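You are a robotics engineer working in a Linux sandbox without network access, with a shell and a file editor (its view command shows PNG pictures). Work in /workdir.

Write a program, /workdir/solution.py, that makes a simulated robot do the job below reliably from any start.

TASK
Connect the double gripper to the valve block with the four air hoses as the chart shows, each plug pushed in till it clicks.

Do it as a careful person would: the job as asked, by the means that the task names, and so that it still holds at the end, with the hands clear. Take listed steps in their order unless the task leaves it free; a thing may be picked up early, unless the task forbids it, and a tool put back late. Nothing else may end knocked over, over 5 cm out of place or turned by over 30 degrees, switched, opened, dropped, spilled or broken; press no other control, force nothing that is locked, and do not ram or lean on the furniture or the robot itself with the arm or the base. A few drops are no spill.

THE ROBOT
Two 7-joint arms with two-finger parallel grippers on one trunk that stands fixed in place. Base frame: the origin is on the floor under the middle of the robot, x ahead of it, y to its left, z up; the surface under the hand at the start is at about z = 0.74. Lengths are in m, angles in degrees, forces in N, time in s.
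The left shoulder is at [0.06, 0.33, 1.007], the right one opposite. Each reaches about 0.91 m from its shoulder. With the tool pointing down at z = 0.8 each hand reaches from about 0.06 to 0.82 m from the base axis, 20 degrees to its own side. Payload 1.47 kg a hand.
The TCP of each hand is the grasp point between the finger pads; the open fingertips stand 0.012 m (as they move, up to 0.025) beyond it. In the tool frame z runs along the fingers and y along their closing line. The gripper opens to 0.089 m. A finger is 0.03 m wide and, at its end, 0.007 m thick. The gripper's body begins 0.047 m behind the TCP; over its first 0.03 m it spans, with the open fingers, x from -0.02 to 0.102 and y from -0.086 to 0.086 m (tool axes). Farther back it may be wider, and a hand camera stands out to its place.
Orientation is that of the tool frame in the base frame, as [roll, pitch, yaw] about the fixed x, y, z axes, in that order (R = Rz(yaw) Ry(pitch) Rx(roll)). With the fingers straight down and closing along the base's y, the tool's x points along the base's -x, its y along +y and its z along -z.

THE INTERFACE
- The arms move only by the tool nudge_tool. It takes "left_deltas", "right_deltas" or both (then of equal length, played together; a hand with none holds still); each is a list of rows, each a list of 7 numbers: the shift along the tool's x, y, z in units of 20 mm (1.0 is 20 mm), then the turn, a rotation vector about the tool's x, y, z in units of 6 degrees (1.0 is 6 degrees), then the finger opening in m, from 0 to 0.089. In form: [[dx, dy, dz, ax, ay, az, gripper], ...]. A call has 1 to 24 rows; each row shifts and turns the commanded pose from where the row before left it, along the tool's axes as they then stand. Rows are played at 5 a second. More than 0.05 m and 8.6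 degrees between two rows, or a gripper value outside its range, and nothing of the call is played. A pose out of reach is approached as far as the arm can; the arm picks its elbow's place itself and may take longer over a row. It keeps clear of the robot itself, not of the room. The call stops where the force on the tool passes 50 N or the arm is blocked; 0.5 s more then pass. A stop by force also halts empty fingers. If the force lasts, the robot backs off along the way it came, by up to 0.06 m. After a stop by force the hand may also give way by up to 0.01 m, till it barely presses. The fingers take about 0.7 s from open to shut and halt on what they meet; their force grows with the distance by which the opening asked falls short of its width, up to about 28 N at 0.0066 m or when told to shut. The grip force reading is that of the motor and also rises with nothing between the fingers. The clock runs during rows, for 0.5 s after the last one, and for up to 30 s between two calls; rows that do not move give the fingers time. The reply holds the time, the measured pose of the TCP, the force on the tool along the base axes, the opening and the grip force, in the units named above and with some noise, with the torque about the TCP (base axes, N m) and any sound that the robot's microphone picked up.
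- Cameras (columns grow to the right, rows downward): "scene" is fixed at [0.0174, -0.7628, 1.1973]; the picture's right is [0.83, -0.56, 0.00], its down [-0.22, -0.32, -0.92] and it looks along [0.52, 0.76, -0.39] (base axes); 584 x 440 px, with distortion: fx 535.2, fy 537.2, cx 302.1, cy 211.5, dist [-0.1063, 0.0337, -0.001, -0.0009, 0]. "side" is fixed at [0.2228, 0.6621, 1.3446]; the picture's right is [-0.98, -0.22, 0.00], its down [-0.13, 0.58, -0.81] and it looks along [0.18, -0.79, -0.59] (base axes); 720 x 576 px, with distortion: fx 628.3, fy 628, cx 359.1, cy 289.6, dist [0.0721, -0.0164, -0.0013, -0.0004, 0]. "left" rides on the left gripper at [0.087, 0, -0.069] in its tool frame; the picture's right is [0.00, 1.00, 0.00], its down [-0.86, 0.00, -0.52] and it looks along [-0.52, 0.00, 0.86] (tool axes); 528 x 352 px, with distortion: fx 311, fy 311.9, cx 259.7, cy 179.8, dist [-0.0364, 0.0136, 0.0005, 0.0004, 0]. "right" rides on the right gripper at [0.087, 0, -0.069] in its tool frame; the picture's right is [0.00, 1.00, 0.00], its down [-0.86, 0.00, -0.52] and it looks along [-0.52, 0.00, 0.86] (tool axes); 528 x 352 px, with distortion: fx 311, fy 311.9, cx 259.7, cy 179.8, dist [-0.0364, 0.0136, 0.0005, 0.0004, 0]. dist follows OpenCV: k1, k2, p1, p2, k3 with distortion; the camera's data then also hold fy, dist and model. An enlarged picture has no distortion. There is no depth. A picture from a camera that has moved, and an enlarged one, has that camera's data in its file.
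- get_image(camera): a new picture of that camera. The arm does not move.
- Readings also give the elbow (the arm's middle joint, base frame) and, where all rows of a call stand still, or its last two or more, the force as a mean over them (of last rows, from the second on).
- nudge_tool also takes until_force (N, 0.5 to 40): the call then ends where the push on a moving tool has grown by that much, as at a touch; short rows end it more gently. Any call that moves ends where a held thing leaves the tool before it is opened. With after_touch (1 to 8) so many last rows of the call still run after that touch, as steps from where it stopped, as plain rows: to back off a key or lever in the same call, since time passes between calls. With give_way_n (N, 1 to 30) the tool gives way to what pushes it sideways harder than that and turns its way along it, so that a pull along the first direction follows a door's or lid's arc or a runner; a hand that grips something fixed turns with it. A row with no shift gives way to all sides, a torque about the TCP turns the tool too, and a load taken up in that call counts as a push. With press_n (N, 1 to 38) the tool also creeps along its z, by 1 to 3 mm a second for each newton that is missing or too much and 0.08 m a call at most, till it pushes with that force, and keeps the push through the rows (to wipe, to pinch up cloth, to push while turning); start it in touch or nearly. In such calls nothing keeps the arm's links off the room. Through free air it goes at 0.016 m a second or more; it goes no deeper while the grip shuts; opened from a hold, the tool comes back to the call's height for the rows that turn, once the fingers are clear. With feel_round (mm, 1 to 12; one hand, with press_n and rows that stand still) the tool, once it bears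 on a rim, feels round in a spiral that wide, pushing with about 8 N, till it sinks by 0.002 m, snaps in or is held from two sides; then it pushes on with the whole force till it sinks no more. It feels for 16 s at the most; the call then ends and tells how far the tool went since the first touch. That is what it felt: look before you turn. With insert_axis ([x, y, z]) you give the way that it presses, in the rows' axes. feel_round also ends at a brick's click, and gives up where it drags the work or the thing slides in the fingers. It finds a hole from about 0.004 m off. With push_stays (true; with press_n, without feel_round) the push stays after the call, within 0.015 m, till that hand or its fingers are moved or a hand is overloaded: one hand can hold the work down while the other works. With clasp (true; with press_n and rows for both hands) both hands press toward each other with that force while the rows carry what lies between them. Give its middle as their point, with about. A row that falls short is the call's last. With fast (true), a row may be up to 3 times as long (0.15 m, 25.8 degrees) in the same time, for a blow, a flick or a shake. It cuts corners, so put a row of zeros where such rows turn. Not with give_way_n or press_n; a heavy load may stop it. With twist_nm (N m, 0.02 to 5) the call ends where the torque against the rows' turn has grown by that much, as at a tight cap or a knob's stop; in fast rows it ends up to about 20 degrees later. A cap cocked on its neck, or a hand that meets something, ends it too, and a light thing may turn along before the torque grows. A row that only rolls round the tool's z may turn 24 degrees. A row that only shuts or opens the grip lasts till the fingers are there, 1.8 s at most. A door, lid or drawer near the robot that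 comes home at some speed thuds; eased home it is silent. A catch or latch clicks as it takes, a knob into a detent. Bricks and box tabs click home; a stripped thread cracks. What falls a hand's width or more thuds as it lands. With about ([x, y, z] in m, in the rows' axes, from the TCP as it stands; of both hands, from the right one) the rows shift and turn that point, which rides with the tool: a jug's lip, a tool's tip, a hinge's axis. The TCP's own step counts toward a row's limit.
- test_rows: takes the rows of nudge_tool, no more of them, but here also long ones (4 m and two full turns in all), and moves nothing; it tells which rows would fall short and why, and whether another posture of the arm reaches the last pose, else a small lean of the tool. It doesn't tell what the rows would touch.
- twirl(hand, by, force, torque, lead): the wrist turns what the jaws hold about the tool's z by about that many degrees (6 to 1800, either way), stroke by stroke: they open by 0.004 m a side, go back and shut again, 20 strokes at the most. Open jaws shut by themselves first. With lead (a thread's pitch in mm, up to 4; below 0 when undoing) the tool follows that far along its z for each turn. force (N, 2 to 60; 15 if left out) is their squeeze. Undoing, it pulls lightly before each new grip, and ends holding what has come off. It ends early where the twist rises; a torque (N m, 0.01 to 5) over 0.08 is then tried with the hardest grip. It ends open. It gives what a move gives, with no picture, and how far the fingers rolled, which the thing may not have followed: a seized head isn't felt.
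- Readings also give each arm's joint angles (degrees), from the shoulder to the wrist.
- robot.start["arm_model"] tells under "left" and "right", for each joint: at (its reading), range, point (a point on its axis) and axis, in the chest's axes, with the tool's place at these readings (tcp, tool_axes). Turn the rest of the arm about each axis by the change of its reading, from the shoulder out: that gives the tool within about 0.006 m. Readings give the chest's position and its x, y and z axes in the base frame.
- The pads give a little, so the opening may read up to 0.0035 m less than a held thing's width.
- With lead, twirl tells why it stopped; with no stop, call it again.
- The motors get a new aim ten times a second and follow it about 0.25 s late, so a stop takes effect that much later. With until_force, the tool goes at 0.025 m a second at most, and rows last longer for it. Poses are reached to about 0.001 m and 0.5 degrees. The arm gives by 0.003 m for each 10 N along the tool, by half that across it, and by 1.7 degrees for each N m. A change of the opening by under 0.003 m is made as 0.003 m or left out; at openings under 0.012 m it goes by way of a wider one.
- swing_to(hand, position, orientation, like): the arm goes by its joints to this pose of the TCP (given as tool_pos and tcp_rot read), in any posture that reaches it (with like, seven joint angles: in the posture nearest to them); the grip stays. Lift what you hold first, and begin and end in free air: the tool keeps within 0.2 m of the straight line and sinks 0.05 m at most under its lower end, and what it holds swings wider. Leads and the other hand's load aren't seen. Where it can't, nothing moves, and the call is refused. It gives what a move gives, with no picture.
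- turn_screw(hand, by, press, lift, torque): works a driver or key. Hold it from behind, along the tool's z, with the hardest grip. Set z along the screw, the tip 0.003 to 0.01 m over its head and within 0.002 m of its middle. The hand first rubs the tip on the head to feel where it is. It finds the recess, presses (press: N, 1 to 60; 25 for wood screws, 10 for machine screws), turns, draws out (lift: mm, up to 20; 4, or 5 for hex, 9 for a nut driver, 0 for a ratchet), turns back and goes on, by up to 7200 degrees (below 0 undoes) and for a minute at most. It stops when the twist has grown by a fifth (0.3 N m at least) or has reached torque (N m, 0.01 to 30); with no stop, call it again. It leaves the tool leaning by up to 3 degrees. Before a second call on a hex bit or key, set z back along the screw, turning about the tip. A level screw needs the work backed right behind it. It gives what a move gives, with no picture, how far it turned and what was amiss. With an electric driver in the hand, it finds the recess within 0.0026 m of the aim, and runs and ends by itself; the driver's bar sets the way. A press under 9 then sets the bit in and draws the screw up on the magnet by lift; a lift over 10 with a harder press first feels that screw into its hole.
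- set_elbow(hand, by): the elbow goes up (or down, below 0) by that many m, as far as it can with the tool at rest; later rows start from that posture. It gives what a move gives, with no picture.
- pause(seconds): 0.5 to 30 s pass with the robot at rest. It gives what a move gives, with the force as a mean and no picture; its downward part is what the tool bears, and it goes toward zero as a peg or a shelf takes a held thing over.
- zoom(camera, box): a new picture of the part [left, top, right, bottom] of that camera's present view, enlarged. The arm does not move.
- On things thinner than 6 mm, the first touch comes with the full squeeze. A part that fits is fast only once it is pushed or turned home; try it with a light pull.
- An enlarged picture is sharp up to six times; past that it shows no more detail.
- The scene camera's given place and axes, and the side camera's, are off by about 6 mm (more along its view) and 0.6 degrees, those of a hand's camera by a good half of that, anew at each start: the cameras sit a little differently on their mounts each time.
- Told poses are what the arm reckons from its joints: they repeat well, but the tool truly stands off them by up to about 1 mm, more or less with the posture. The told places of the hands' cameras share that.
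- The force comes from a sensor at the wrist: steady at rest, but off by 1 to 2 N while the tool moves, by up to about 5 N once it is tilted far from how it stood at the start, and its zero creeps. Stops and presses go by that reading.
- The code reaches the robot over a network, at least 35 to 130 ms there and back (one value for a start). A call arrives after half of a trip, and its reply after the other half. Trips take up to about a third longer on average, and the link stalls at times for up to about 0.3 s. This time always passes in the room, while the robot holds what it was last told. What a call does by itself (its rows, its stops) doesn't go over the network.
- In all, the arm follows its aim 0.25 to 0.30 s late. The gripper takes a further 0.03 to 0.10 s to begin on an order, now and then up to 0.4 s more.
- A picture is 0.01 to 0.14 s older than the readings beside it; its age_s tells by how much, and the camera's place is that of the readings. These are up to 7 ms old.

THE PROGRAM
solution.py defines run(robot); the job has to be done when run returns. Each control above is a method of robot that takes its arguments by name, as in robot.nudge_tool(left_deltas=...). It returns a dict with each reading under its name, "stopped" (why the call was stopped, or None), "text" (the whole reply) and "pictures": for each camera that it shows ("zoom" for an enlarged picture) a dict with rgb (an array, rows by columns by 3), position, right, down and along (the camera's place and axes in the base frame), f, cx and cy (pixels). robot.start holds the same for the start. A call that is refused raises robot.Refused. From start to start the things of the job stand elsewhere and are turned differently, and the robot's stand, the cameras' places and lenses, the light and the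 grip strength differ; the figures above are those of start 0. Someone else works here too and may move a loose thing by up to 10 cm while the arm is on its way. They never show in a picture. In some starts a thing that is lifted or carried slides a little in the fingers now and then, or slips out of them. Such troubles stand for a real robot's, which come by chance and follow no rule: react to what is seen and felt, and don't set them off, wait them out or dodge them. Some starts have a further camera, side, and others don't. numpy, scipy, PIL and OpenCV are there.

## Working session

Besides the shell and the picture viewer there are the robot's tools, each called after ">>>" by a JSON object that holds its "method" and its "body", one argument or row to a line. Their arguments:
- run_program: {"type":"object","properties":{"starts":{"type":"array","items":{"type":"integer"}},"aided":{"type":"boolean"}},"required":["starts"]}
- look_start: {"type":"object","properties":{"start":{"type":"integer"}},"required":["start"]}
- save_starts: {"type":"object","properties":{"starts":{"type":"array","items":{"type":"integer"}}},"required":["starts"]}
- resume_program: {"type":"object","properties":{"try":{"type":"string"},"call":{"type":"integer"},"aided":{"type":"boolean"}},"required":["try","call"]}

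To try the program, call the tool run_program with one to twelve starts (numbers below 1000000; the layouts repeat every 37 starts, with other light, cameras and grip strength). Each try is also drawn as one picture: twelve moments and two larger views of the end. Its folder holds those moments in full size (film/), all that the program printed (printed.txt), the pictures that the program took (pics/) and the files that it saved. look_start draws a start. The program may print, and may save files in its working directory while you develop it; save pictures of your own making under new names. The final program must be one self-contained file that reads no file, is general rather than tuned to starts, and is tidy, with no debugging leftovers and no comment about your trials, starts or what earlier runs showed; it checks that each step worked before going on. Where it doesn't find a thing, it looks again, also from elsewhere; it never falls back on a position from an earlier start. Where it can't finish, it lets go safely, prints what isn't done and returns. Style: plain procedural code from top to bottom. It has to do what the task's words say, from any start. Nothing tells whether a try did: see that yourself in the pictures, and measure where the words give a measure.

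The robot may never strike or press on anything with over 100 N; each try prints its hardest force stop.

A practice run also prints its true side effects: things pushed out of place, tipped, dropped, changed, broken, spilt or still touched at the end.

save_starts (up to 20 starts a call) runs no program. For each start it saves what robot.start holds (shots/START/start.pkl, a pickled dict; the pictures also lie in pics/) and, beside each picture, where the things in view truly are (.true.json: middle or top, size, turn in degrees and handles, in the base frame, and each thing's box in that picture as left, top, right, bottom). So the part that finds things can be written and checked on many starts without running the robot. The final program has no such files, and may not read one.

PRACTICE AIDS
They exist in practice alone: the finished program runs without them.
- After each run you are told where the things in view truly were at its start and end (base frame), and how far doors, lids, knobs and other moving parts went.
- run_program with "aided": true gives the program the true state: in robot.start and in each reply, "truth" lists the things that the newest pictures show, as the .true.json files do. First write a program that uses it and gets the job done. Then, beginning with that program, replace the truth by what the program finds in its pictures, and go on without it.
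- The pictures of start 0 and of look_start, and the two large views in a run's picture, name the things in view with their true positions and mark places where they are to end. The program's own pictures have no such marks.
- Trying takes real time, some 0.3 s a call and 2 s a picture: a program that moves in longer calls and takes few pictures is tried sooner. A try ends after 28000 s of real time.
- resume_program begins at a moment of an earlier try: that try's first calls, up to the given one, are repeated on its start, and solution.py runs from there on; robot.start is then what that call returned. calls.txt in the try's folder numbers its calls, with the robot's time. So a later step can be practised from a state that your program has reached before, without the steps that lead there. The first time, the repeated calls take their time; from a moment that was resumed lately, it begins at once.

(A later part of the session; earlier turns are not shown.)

>>> {"method": "run_program", "body": {
  "starts": [869833,600255,680127,839013,950550,644945,877264,683905,804688,590451,766838,936106]
}}

```text
start 869833: the program ran to its end; ended at 531 s after 278 calls; force stops 0; side effects: none; picture: runs/026_start869833/film.png
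truly, at the start (base frame, m): blue air hose middle [0.406, -0.114, 0.743]; blue hose plug middle [0.399, 0.137, 0.748], turned -178.0 degrees; blue hose plug middle [0.413, -0.365, 0.748], turned -178.0 degrees; red air hose middle [0.294, -0.027, 0.743]; red hose plug middle [0.277, 0.223, 0.748], turned -176.0 degrees; red hose plug middle [0.312, -0.278, 0.748], turned -176.0 degrees; green air hose middle [0.504, -0.051, 0.743]; green hose plug middle [0.5, 0.2, 0.748], turned -179.0 degrees; green hose plug middle [0.509, -0.302, 0.748], turned -179.0 degrees; black air hose middle [0.366, 0.006, 0.743]; black hose plug middle [0.363, 0.257, 0.748], turned -179.0 degrees; black hose plug middle [0.369, -0.245, 0.748], turned -179.0 degrees
truly, at the end (base frame, m): blue air hose middle [0.432, -0.041, 0.758]; blue hose plug middle [0.531, 0.12, 0.785], turned 90.0 degrees; blue hose plug middle [0.531, -0.18, 0.785], turned -90.0 degrees; red air hose middle [0.415, -0.042, 0.759]; red hose plug middle [0.531, 0.08, 0.785], turned 90.0 degrees; red hose plug middle [0.531, -0.1, 0.785], turned -90.0 degrees; green air hose middle [0.429, -0.091, 0.757]; green hose plug middle [0.531, 0.04, 0.785], turned 90.0 degrees; green hose plug middle [0.531, -0.22, 0.785], turned -90.0 degrees; black air hose middle [0.423, -0.025, 0.761]; black hose plug middle [0.531, 0.0, 0.785], turned 90.0 degrees; black hose plug middle [0.531, -0.14, 0.785], turned -90.0 degrees; steel pulley middle [0.42, 0.485, 0.749], turned -90.0 degrees; brown sample box lid flap middle [0.44, 0.575, 0.741], turned to 0.0 degrees (shut 90.0, open 0.0); blue spacer middle [0.51, 0.485, 0.749], turned -90.0 degrees; brown sample box right lid wing middle [0.344, 0.663, 0.741], turned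 to 0.0 degrees (shut 90.0, open 0.0)
truly, parts that move: brown sample box lid flap turns from 90 (shut) to 0 (open) degrees: 0 at the start, 0 to 0 on the way, 0 at the end; brown sample box right lid wing turns from 90 (shut) to 0 (open) degrees: 0 at the start, 0 to 0 on the way, 0 at the end
All four hoses are connected.

start 600255: the program ran to its end; ended at 459 s after 249 calls; force stops 0; side effects: none; picture: runs/026_start600255/film.png
truly, at the start (base frame, m): blue air hose middle [0.383, -0.092, 0.743]; blue hose plug middle [0.37, 0.159, 0.748], turned -177.0 degrees; blue hose plug middle [0.398, -0.343, 0.748], turned -177.0 degrees; red air hose middle [0.239, 0.004, 0.743]; red hose plug middle [0.241, 0.254, 0.748], turned -175.0 degrees; red hose plug middle [0.218, -0.246, 0.748], turned 174.0 degrees; green air hose middle [0.383, 0.029, 0.744]; green hose plug middle [0.37, 0.28, 0.748], turned -178.0 degrees; green hose plug middle [0.366, -0.219, 0.748], turned 164.0 degrees; black air hose middle [0.294, 0.074, 0.743]; black hose plug middle [0.272, 0.324, 0.748], turned -172.0 degrees; black hose plug middle [0.316, -0.176, 0.748], turned -174.0 degrees
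truly, at the end (base frame, m): blue air hose middle [0.374, 0.019, 0.759]; blue hose plug middle [0.481, 0.17, 0.785], turned 90.0 degrees; blue hose plug middle [0.481, -0.13, 0.785], turned -90.0 degrees; red air hose middle [0.365, 0.014, 0.761]; red hose plug middle [0.481, 0.13, 0.785], turned 90.0 degrees; red hose plug middle [0.481, -0.05, 0.785], turned -90.0 degrees; green air hose middle [0.366, -0.029, 0.76]; green hose plug middle [0.481, 0.09, 0.785], turned 91.0 degrees; green hose plug middle [0.481, -0.17, 0.785], turned -90.0 degrees; black air hose middle [0.357, -0.006, 0.761]; black hose plug middle [0.481, 0.05, 0.785], turned 90.0 degrees; black hose plug middle [0.481, -0.09, 0.785], turned -90.0 degrees; steel pulley middle [0.37, 0.535, 0.749], turned -90.0 degrees; blue spacer middle [0.46, 0.535, 0.749], turned -90.0 degrees; brown sample box lid flap middle [0.39, 0.625, 0.741], turned to 0.0 degrees (shut 90.0, open 0.0); brown sample box right lid wing middle [0.294, 0.713, 0.741], turned to 0.0 degrees (shut 90.0, open 0.0)
truly, parts that move: brown sample box lid flap turns from 90 (shut) to 0 (open) degrees: 0 at the start, 0 to 0 on the way, 0 at the end; brown sample box right lid wing turns from 90 (shut) to 0 (open) degrees: 0 at the start, 0 to 0 on the way, 0 at the end
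All four hoses are connected.

start 680127: the program ran to its end; ended at 472 s after 249 calls; force stops 0; side effects: none; picture: runs/026_start680127/film.png
truly, at the start (base frame, m): blue air hose middle [0.345, 0.112, 0.743]; blue hose plug middle [0.322, 0.362, 0.748], turned -175.0 degrees; blue hose plug middle [0.368, -0.138, 0.748], turned -175.0 degrees; red air hose middle [0.229, 0.054, 0.743]; red hose plug middle [0.248, 0.305, 0.748], turned 176.0 degrees; red hose plug middle [0.21, -0.196, 0.748], turned 176.0 degrees; green air hose middle [0.451, -0.06, 0.743]; green hose plug middle [0.401, 0.183, 0.748], turned -180.0 degrees; green hose plug middle [0.495, -0.304, 0.748], turned -175.0 degrees; black air hose middle [0.437, 0.102, 0.744]; black hose plug middle [0.445, 0.353, 0.748], turned 179.0 degrees; black hose plug middle [0.433, -0.149, 0.748], turned -178.0 degrees; steel pulley middle [0.37, 0.535, 0.749], turned -90.0 degrees; blue spacer middle [0.46, 0.535, 0.749], turned -90.0 degrees; hose chart middle [0.765, 0.072, 0.873], turned -89.0 degrees
truly, at the end (base frame, m): blue air hose middle [0.371, 0.019, 0.763]; blue hose plug middle [0.481, 0.17, 0.785], turned 90.0 degrees; blue hose plug middle [0.481, -0.13, 0.785], turned -90.0 degrees; red air hose middle [0.363, 0.014, 0.761]; red hose plug middle [0.481, 0.13, 0.785], turned 90.0 degrees; red hose plug middle [0.481, -0.05, 0.785], turned -90.0 degrees; green air hose middle [0.369, -0.029, 0.758]; green hose plug middle [0.481, 0.09, 0.785], turned 90.0 degrees; green hose plug middle [0.481, -0.17, 0.785], turned -90.0 degrees; black air hose middle [0.362, 0.006, 0.759]; black hose plug middle [0.481, 0.05, 0.785], turned 90.0 degrees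; black hose plug middle [0.481, -0.09, 0.785], turned -90.0 degrees; steel pulley middle [0.37, 0.535, 0.749], turned -90.0 degrees; blue spacer middle [0.46, 0.535, 0.749], turned -90.0 degrees; brown sample box lid flap middle [0.39, 0.625, 0.741], turned to 0.0 degrees (shut 90.0, open 0.0)
truly, parts that move: brown sample box lid flap turns from 90 (shut) to 0 (open) degrees: 0 at the start, 0 to 0 on the way, 0 at the end
All four hoses are connected.

start 839013: the program ran to its end; ended at 492 s after 249 calls; force stops 0; side effects: none; picture: runs/026_start839013/film.png
truly, at the start (base frame, m): blue air hose middle [0.497, 0.032, 0.744]; blue hose plug middle [0.443, 0.276, 0.748], turned -173.0 degrees; blue hose plug middle [0.555, -0.212, 0.748], turned -172.0 degrees; red air hose middle [0.371, -0.165, 0.743]; red hose plug middle [0.39, 0.085, 0.748], turned 176.0 degrees; red hose plug middle [0.352, -0.415, 0.748], turned 176.0 degrees; green air hose middle [0.544, -0.066, 0.743]; green hose plug middle [0.579, 0.175, 0.748], turned -174.0 degrees; green hose plug middle [0.489, -0.305, 0.748], turned -178.0 degrees; black air hose middle [0.439, -0.078, 0.744]; black hose plug middle [0.522, 0.148, 0.748], turned 146.0 degrees; black hose plug middle [0.426, -0.324, 0.748], turned 174.0 degrees; hose chart middle [0.818, -0.202, 0.873], turned -88.0 degrees
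truly, at the end (base frame, m): blue air hose middle [0.473, -0.08, 0.76]; blue hose plug middle [0.581, 0.07, 0.785], turned 90.0 degrees; blue hose plug middle [0.581, -0.23, 0.785], turned -90.0 degrees; red air hose middle [0.456, -0.062, 0.762]; red hose plug middle [0.581, 0.03, 0.785], turned 90.0 degrees; red hose plug middle [0.581, -0.15, 0.785], turned -90.0 degrees; green air hose middle [0.522, -0.114, 0.757]; green hose plug middle [0.581, -0.01, 0.785], turned 90.0 degrees; green hose plug middle [0.581, -0.27, 0.785], turned 90.0 degrees; black air hose middle [0.454, -0.114, 0.76]; black hose plug middle [0.581, -0.05, 0.785], turned 90.0 degrees; black hose plug middle [0.581, -0.19, 0.785], turned -90.0 degrees; steel pulley middle [0.47, 0.435, 0.749], turned -90.0 degrees; brown sample box right lid wing middle [0.394, 0.613, 0.741], turned to 0.0 degrees (shut 90.0, open 0.0); brown sample box lid flap middle [0.49, 0.525, 0.741], turned to 0.0 degrees (shut 90.0, open 0.0); blue spacer middle [0.56, 0.435, 0.749], turned -90.0 degrees
truly, parts that move: brown sample box right lid wing turns from 90 (shut) to 0 (open) degrees: 0 at the start, 0 to 0 on the way, 0 at the end; brown sample box lid flap turns from 90 (shut) to 0 (open) degrees: 0 at the start, 0 to 0 on the way, 0 at the end; brown sample box lid turns from 90 (shut) to 0 (open) degrees: 0 at the start, 0 to 0 on the way, 0 at the end
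All four hoses are connected.

start 950550: the program ran to its end; ended at 468 s after 249 calls; force stops 0; side effects: none; picture: runs/026_start950550/film.png
truly, at the start (base frame, m): blue air hose middle [0.387, 0.008, 0.744]; blue hose plug middle [0.336, 0.254, 0.748], turned -172.0 degrees; blue hose plug middle [0.442, -0.236, 0.748], turned -165.0 degrees; red air hose middle [0.329, -0.008, 0.746]; red hose plug middle [0.413, 0.227, 0.748], turned 172.0 degrees; red hose plug middle [0.267, -0.245, 0.748], turned 0.0 degrees; green air hose middle [0.427, -0.118, 0.743]; green hose plug middle [0.429, 0.132, 0.748], turned 179.0 degrees; green hose plug middle [0.422, -0.368, 0.748], turned -179.0 degrees; black air hose middle [0.29, -0.051, 0.743]; black hose plug middle [0.277, 0.198, 0.748], turned -176.0 degrees; black hose plug middle [0.313, -0.3, 0.748], turned 179.0 degrees; hose chart middle [0.717, -0.017, 0.873], turned -85.0 degrees
truly, at the end (base frame, m): blue air hose middle [0.372, -0.081, 0.762]; blue hose plug middle [0.481, 0.07, 0.785], turned 90.0 degrees; blue hose plug middle [0.481, -0.23, 0.785], turned -90.0 degrees; red air hose middle [0.363, -0.034, 0.763]; red hose plug middle [0.481, 0.03, 0.785], turned 90.0 degrees; red hose plug middle [0.481, -0.15, 0.785], turned 92.0 degrees; green air hose middle [0.368, -0.134, 0.759]; green hose plug middle [0.481, -0.01, 0.785], turned 90.0 degrees; green hose plug middle [0.481, -0.27, 0.785], turned -90.0 degrees; black air hose middle [0.354, -0.124, 0.761]; black hose plug middle [0.481, -0.05, 0.785], turned 90.0 degrees; black hose plug middle [0.481, -0.19, 0.785], turned -90.0 degrees; steel pulley middle [0.37, 0.435, 0.749], turned -90.0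 degrees; brown sample box lid flap middle [0.39, 0.525, 0.741], turned to 0.0 degrees (shut 90.0, open 0.0); blue spacer middle [0.46, 0.435, 0.749], turned -90.0 degrees; brown sample box right lid wing middle [0.294, 0.613, 0.741], turned to 0.0 degrees (shut 90.0, open 0.0)
truly, parts that move: brown sample box lid flap turns from 90 (shut) to 0 (open) degrees: 0 at the start, 0 to 0 on the way, 0 at the end; brown sample box right lid wing turns from 90 (shut) to 0 (open) degrees: 0 at the start, 0 to 0 on the way, 0 at the end
All four hoses are connected.

start 644945: the program ran to its end; ended at 464 s after 249 calls; force stops 0; side effects: none; picture: runs/026_start644945/film.png
truly, at the start (base frame, m): blue air hose middle [0.282, 0.016, 0.743]; blue hose plug middle [0.223, 0.26, 0.748], turned -166.0 degrees; blue hose plug middle [0.34, -0.227, 0.748], turned -172.0 degrees; red air hose middle [0.367, -0.165, 0.743]; red hose plug middle [0.377, 0.086, 0.748], turned 178.0 degrees; red hose plug middle [0.356, -0.416, 0.748], turned 178.0 degrees; green air hose middle [0.423, 0.042, 0.743]; green hose plug middle [0.411, 0.292, 0.748], turned -177.0 degrees; green hose plug middle [0.435, -0.209, 0.748], turned -177.0 degrees; black air hose middle [0.315, -0.067, 0.744]; black hose plug middle [0.315, 0.183, 0.748], turned 179.0 degrees; black hose plug middle [0.3, -0.316, 0.748], turned 179.0 degrees
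truly, at the end (base frame, m): blue air hose middle [0.371, -0.032, 0.767]; blue hose plug middle [0.481, 0.12, 0.785], turned 90.0 degrees; blue hose plug middle [0.481, -0.18, 0.785], turned -90.0 degrees; red air hose middle [0.369, -0.041, 0.761]; red hose plug middle [0.481, 0.08, 0.785], turned 90.0 degrees; red hose plug middle [0.481, -0.1, 0.785], turned -90.0 degrees; green air hose middle [0.366, -0.085, 0.76]; green hose plug middle [0.481, 0.04, 0.785], turned 90.0 degrees; green hose plug middle [0.481, -0.22, 0.785], turned -90.0 degrees; black air hose middle [0.354, -0.06, 0.761]; black hose plug middle [0.481, 0.0, 0.785], turned 90.0 degrees; black hose plug middle [0.481, -0.14, 0.785], turned -90.0 degrees; steel pulley middle [0.37, 0.485, 0.749], turned -90.0 degrees; blue spacer middle [0.46, 0.485, 0.749], turned -90.0 degrees; brown sample box lid flap middle [0.39, 0.575, 0.741], turned to 0.0 degrees (shut 90.0, open 0.0); brown sample box right lid wing middle [0.294, 0.663, 0.741], turned to 0.0 degrees (shut 90.0, open 0.0)
truly, parts that move: brown sample box lid flap turns from 90 (shut) to 0 (open) degrees: 0 at the start, 0 to 0 on the way, 0 at the end; brown sample box right lid wing turns from 90 (shut) to 0 (open) degrees: 0 at the start, 0 to 0 on the way, 0 at the end
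All four hoses are connected.

start 877264: the program ran to its end; ended at 460 s after 249 calls; force stops 0; side effects: none; picture: runs/026_start877264/film.png
truly, at the start (base frame, m): blue air hose middle [0.378, 0.055, 0.743]; blue hose plug middle [0.364, 0.305, 0.748], turned -177.0 degrees; blue hose plug middle [0.393, -0.196, 0.748], turned -177.0 degrees; red air hose middle [0.272, 0.005, 0.743]; red hose plug middle [0.262, 0.256, 0.748], turned -178.0 degrees; red hose plug middle [0.281, -0.245, 0.748], turned -178.0 degrees; green air hose middle [0.455, 0.019, 0.743]; green hose plug middle [0.471, 0.27, 0.748], turned 176.0 degrees; green hose plug middle [0.439, -0.231, 0.748], turned 176.0 degrees; black air hose middle [0.357, -0.103, 0.743]; black hose plug middle [0.345, 0.148, 0.748], turned -177.0 degrees; black hose plug middle [0.37, -0.353, 0.748], turned -177.0 degrees
truly, at the end (base frame, m): blue air hose middle [0.422, -0.031, 0.762]; blue hose plug middle [0.531, 0.12, 0.785], turned 90.0 degrees; blue hose plug middle [0.531, -0.18, 0.785], turned -90.0 degrees; red air hose middle [0.412, -0.035, 0.761]; red hose plug middle [0.531, 0.08, 0.785], turned 90.0 degrees; red hose plug middle [0.531, -0.1, 0.785], turned -90.0 degrees; green air hose middle [0.418, -0.078, 0.76]; green hose plug middle [0.531, 0.04, 0.785], turned 90.0 degrees; green hose plug middle [0.531, -0.22, 0.785], turned -90.0 degrees; black air hose middle [0.404, -0.066, 0.761]; black hose plug middle [0.531, 0.0, 0.785], turned 90.0 degrees; black hose plug middle [0.531, -0.14, 0.785], turned -90.0 degrees; steel pulley middle [0.42, 0.485, 0.749], turned -90.0 degrees; brown sample box lid flap middle [0.44, 0.575, 0.741],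 turned to 0.0 degrees (shut 90.0, open 0.0); blue spacer middle [0.51, 0.485, 0.749], turned -90.0 degrees; brown sample box right lid wing middle [0.344, 0.663, 0.741], turned to 0.0 degrees (shut 90.0, open 0.0)
truly, parts that move: brown sample box lid flap turns from 90 (shut) to 0 (open) degrees: 0 at the start, 0 to 0 on the way, 0 at the end; brown sample box right lid wing turns from 90 (shut) to 0 (open) degrees: 0 at the start, 0 to 0 on the way, 0 at the end
All four hoses are connected.

start 683905: the program ran to its end; ended at 454 s after 249 calls; force stops 0; side effects: none; picture: runs/026_start683905/film.png
truly, at the start (base frame, m): blue air hose middle [0.551, 0.049, 0.743]; blue hose plug middle [0.549, 0.3, 0.748], turned -180.0 degrees; blue hose plug middle [0.553, -0.202, 0.748], turned -180.0 degrees; red air hose middle [0.36, -0.059, 0.744]; red hose plug middle [0.411, 0.184, 0.748], turned 156.0 degrees; red hose plug middle [0.343, -0.309, 0.748], turned 177.0 degrees; green air hose middle [0.515, -0.029, 0.743]; green hose plug middle [0.53, 0.222, 0.748], turned 176.0 degrees; green hose plug middle [0.5, -0.279, 0.748], turned 177.0 degrees; black air hose middle [0.376, 0.107, 0.743]; black hose plug middle [0.339, 0.356, 0.748], turned -172.0 degrees; black hose plug middle [0.412, -0.141, 0.748], turned -172.0 degrees; hose chart middle [0.813, -0.009, 0.873], turned -88.0 degrees
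truly, at the end (base frame, m): blue air hose middle [0.474, 0.016, 0.76]; blue hose plug middle [0.581, 0.17, 0.785], turned 90.0 degrees; blue hose plug middle [0.581, -0.13, 0.785], turned -90.0 degrees; red air hose middle [0.456, 0.037, 0.76]; red hose plug middle [0.581, 0.13, 0.785], turned 90.0 degrees; red hose plug middle [0.581, -0.05, 0.785], turned -90.0 degrees; green air hose middle [0.466, -0.036, 0.759]; green hose plug middle [0.581, 0.09, 0.785], turned 90.0 degrees; green hose plug middle [0.581, -0.17, 0.785], turned -90.0 degrees; black air hose middle [0.455, -0.02, 0.761]; black hose plug middle [0.581, 0.05, 0.785], turned 90.0 degrees; black hose plug middle [0.581, -0.09, 0.785], turned -90.0 degrees; steel pulley middle [0.47, 0.535, 0.749], turned -90.0 degrees; brown sample box lid flap middle [0.49, 0.625, 0.741], turned to 0.0 degrees (shut 90.0, open 0.0); blue spacer middle [0.56, 0.535, 0.749], turned -90.0 degrees; brown sample box right lid wing middle [0.395, 0.712, 0.741], turned to 0.0 degrees (shut 90.0, open 0.0)
truly, parts that move: brown sample box lid flap turns from 90 (shut) to 0 (open) degrees: 0 at the start, 0 to 0 on the way, 0 at the end; brown sample box right lid wing turns from 90 (shut) to 0 (open) degrees: 0 at the start, 0 to 0 on the way, 0 at the end
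All four hoses are connected.

start 804688: the program ran to its end; ended at 570 s after 302 calls; force stops 0; side effects: none; picture: runs/026_start804688/film.png
truly, at the start (base frame, m): blue air hose middle [0.532, -0.114, 0.743]; blue hose plug middle [0.532, 0.137, 0.748], turned -179.0 degrees; blue hose plug middle [0.531, -0.365, 0.748], turned 180.0 degrees; red air hose middle [0.382, 0.068, 0.743]; red hose plug middle [0.396, 0.319, 0.748], turned 177.0 degrees; red hose plug middle [0.368, -0.182, 0.748], turned 177.0 degrees; green air hose middle [0.511, 0.088, 0.743]; green hose plug middle [0.524, 0.339, 0.748], turned 177.0 degrees; green hose plug middle [0.5, -0.162, 0.748], turned 176.0 degrees; black air hose middle [0.487, -0.034, 0.744]; black hose plug middle [0.559, 0.203, 0.748], turned 168.0 degrees; black hose plug middle [0.457, -0.271, 0.748], turned -163.0 degrees
truly, at the end (base frame, m): blue air hose middle [0.472, 0.017, 0.761]; blue hose plug middle [0.581, 0.17, 0.785], turned 90.0 degrees; blue hose plug middle [0.581, -0.13, 0.785], turned -90.0 degrees; red air hose middle [0.455, 0.037, 0.762]; red hose plug middle [0.581, 0.13, 0.785], turned 90.0 degrees; red hose plug middle [0.581, -0.05, 0.785], turned -90.0 degrees; green air hose middle [0.466, -0.037, 0.759]; green hose plug middle [0.581, 0.09, 0.785], turned 90.0 degrees; green hose plug middle [0.581, -0.17, 0.785], turned -90.0 degrees; black air hose middle [0.455, -0.031, 0.761]; black hose plug middle [0.581, 0.05, 0.785], turned 90.0 degrees; black hose plug middle [0.581, -0.09, 0.785], turned -90.0 degrees; steel pulley middle [0.47, 0.535, 0.749], turned -90.0 degrees; brown sample box lid flap middle [0.49, 0.625, 0.741], turned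 to 0.0 degrees (shut 90.0, open 0.0); blue spacer middle [0.56, 0.535, 0.749], turned -90.0 degrees; brown sample box right lid wing middle [0.395, 0.712, 0.741], turned to 0.0 degrees (shut 90.0, open 0.0)
truly, parts that move: brown sample box lid flap turns from 90 (shut) to 0 (open) degrees: 0 at the start, 0 to 0 on the way, 0 at the end; brown sample box right lid wing turns from 90 (shut) to 0 (open) degrees: 0 at the start, 0 to 0 on the way, 0 at the end
All four hoses are connected.

start 590451: the program ran to its end; ended at 687 s after 338 calls; force stops 0; side effects: none; picture: runs/026_start590451/film.png
truly, at the start (base frame, m): blue air hose middle [0.547, -0.074, 0.743]; blue hose plug middle [0.487, 0.169, 0.748], turned -167.0 degrees; blue hose plug middle [0.609, -0.318, 0.748], turned -166.0 degrees; red air hose middle [0.431, 0.116, 0.743]; red hose plug middle [0.477, 0.363, 0.748], turned 169.0 degrees; red hose plug middle [0.386, -0.131, 0.748], turned 169.0 degrees; green air hose middle [0.577, 0.089, 0.743]; green hose plug middle [0.567, 0.339, 0.748], turned -180.0 degrees; green hose plug middle [0.623, -0.156, 0.748], turned -159.0 degrees; black air hose middle [0.474, 0.012, 0.743]; black hose plug middle [0.479, 0.263, 0.748], turned 178.0 degrees; black hose plug middle [0.469, -0.239, 0.748], turned 179.0 degrees
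truly, at the end (base frame, m): blue air hose middle [0.524, 0.015, 0.759]; blue hose plug middle [0.631, 0.17, 0.785], turned 90.0 degrees; blue hose plug middle [0.631, -0.13, 0.785], turned -90.0 degrees; red air hose middle [0.52, 0.074, 0.762]; red hose plug middle [0.631, 0.13, 0.785], turned 90.0 degrees; red hose plug middle [0.631, -0.05, 0.785], turned -90.0 degrees; green air hose middle [0.523, -0.028, 0.758]; green hose plug middle [0.631, 0.09, 0.785], turned 91.0 degrees; green hose plug middle [0.631, -0.17, 0.785], turned -90.0 degrees; black air hose middle [0.51, -0.001, 0.759]; black hose plug middle [0.631, 0.05, 0.785], turned 90.0 degrees; black hose plug middle [0.631, -0.09, 0.785], turned -90.0 degrees; steel pulley middle [0.52, 0.535, 0.749], turned -90.0 degrees; brown sample box lid flap middle [0.54, 0.625, 0.741], turned to 0.0 degrees (shut 90.0, open 0.0); brown sample box right lid wing middle [0.445, 0.712, 0.741], turned to 0.0 degrees (shut 90.0, open 0.0); blue spacer middle [0.61, 0.535, 0.749], turned -90.0 degrees
truly, parts that move: brown sample box lid flap turns from 90 (shut) to 0 (open) degrees: 0 at the start, 0 to 0 on the way, 0 at the end; brown sample box right lid wing turns from 90 (shut) to 0 (open) degrees: 0 at the start, 0 to 0 on the way, 0 at the end; brown sample box lid turns from 90 (shut) to 0 (open) degrees: 0 at the start, 0 to 0 on the way, 0 at the end
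All four hoses are connected.

start 766838: the program ran to its end; ended at 525 s after 276 calls; force stops 0; side effects: none; picture: runs/026_start766838/film.png
truly, at the start (base frame, m): blue air hose middle [0.548, -0.178, 0.743]; blue hose plug middle [0.594, 0.069, 0.748], turned 170.0 degrees; blue hose plug middle [0.503, -0.425, 0.748], turned 170.0 degrees; red air hose middle [0.399, -0.107, 0.743]; red hose plug middle [0.409, 0.143, 0.748], turned 178.0 degrees; red hose plug middle [0.39, -0.358, 0.748], turned 178.0 degrees; green air hose middle [0.619, 0.007, 0.743]; green hose plug middle [0.661, 0.255, 0.748], turned 170.0 degrees; green hose plug middle [0.577, -0.24, 0.748], turned 170.0 degrees; black air hose middle [0.446, -0.013, 0.743]; black hose plug middle [0.437, 0.237, 0.748], turned -178.0 degrees; black hose plug middle [0.456, -0.264, 0.748], turned -178.0 degrees; steel pulley middle [0.52, 0.435, 0.749], turned -90.0 degrees; blue spacer middle [0.61, 0.435, 0.749], turned -90.0 degrees
truly, at the end (base frame, m): blue air hose middle [0.524, -0.08, 0.76]; blue hose plug middle [0.631, 0.07, 0.785], turned 90.0 degrees; blue hose plug middle [0.631, -0.23, 0.785], turned -90.0 degrees; red air hose middle [0.506, -0.063, 0.76]; red hose plug middle [0.631, 0.03, 0.785], turned 90.0 degrees; red hose plug middle [0.631, -0.15, 0.785], turned -90.0 degrees; green air hose middle [0.516, -0.135, 0.759]; green hose plug middle [0.631, -0.01, 0.785], turned 90.0 degrees; green hose plug middle [0.631, -0.27, 0.785], turned -90.0 degrees; black air hose middle [0.504, -0.123, 0.761]; black hose plug middle [0.631, -0.05, 0.785], turned 90.0 degrees; black hose plug middle [0.631, -0.19, 0.785], turned -90.0 degrees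; steel pulley middle [0.52, 0.435, 0.749], turned -90.0 degrees; brown sample box right lid wing middle [0.444, 0.613, 0.741], turned to 0.0 degrees (shut 90.0, open 0.0); brown sample box lid flap middle [0.54, 0.525, 0.741], turned to 0.0 degrees (shut 90.0, open 0.0); brown sample box lid middle [0.54, 0.616, 0.741], turned to 0.0 degrees (shut 90.0, open 0.0)
truly, parts that move: brown sample box right lid wing turns from 90 (shut) to 0 (open) degrees: 0 at the start, 0 to 0 on the way, 0 at the end; brown sample box lid flap turns from 90 (shut) to 0 (open) degrees: 0 at the start, 0 to 0 on the way, 0 at the end; brown sample box lid turns from 90 (shut) to 0 (open) degrees: 0 at the start, 0 to 0 on the way, 0 at the end
All four hoses are connected.

start 936106: the program ran to its end; ended at 445 s after 249 calls; force stops 0; side effects: none; picture: runs/026_start936106/film.png
truly, at the start (base frame, m): blue air hose middle [0.388, -0.023, 0.743]; blue hose plug middle [0.367, 0.227, 0.748], turned -175.0 degrees; blue hose plug middle [0.408, -0.273, 0.748], turned -175.0 degrees; red air hose middle [0.272, 0.122, 0.743]; red hose plug middle [0.315, 0.366, 0.748], turned -178.0 degrees; red hose plug middle [0.223, -0.123, 0.748], turned 170.0 degrees; green air hose middle [0.417, 0.08, 0.743]; green hose plug middle [0.421, 0.331, 0.748], turned 179.0 degrees; green hose plug middle [0.414, -0.171, 0.748], turned 179.0 degrees; black air hose middle [0.295, 0.091, 0.744]; black hose plug middle [0.245, 0.335, 0.748], turned -172.0 degrees; black hose plug middle [0.328, -0.157, 0.748], turned -172.0 degrees; hose chart middle [0.73, 0.074, 0.873], turned -83.0 degrees
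truly, at the end (base frame, m): blue air hose middle [0.373, 0.071, 0.76]; blue hose plug middle [0.481, 0.22, 0.785], turned 90.0 degrees; blue hose plug middle [0.481, -0.08, 0.785], turned -90.0 degrees; red air hose middle [0.356, 0.087, 0.761]; red hose plug middle [0.481, 0.18, 0.785], turned 90.0 degrees; red hose plug middle [0.481, 0.0, 0.785], turned -90.0 degrees; green air hose middle [0.367, 0.018, 0.76]; green hose plug middle [0.481, 0.14, 0.785], turned 90.0 degrees; green hose plug middle [0.481, -0.12, 0.785], turned -90.0 degrees; black air hose middle [0.354, 0.02, 0.76]; black hose plug middle [0.481, 0.1, 0.785], turned 90.0 degrees; black hose plug middle [0.481, -0.04, 0.785], turned -90.0 degrees; steel pulley middle [0.37, 0.585, 0.749], turned -90.0 degrees; blue spacer middle [0.46, 0.585, 0.749], turned -90.0 degrees; brown sample box lid flap middle [0.39, 0.675, 0.741], turned to 0.0 degrees (shut 90.0, open 0.0)
truly, parts that move: brown sample box lid flap turns from 90 (shut) to 0 (open) degrees: 0 at the start, 0 to 0 on the way, 0 at the end; brown sample box right lid wing turns from 90 (shut) to 0 (open) degrees: 0 at the start, 0 to 0 on the way, 0 at the end
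All four hoses are connected.
```

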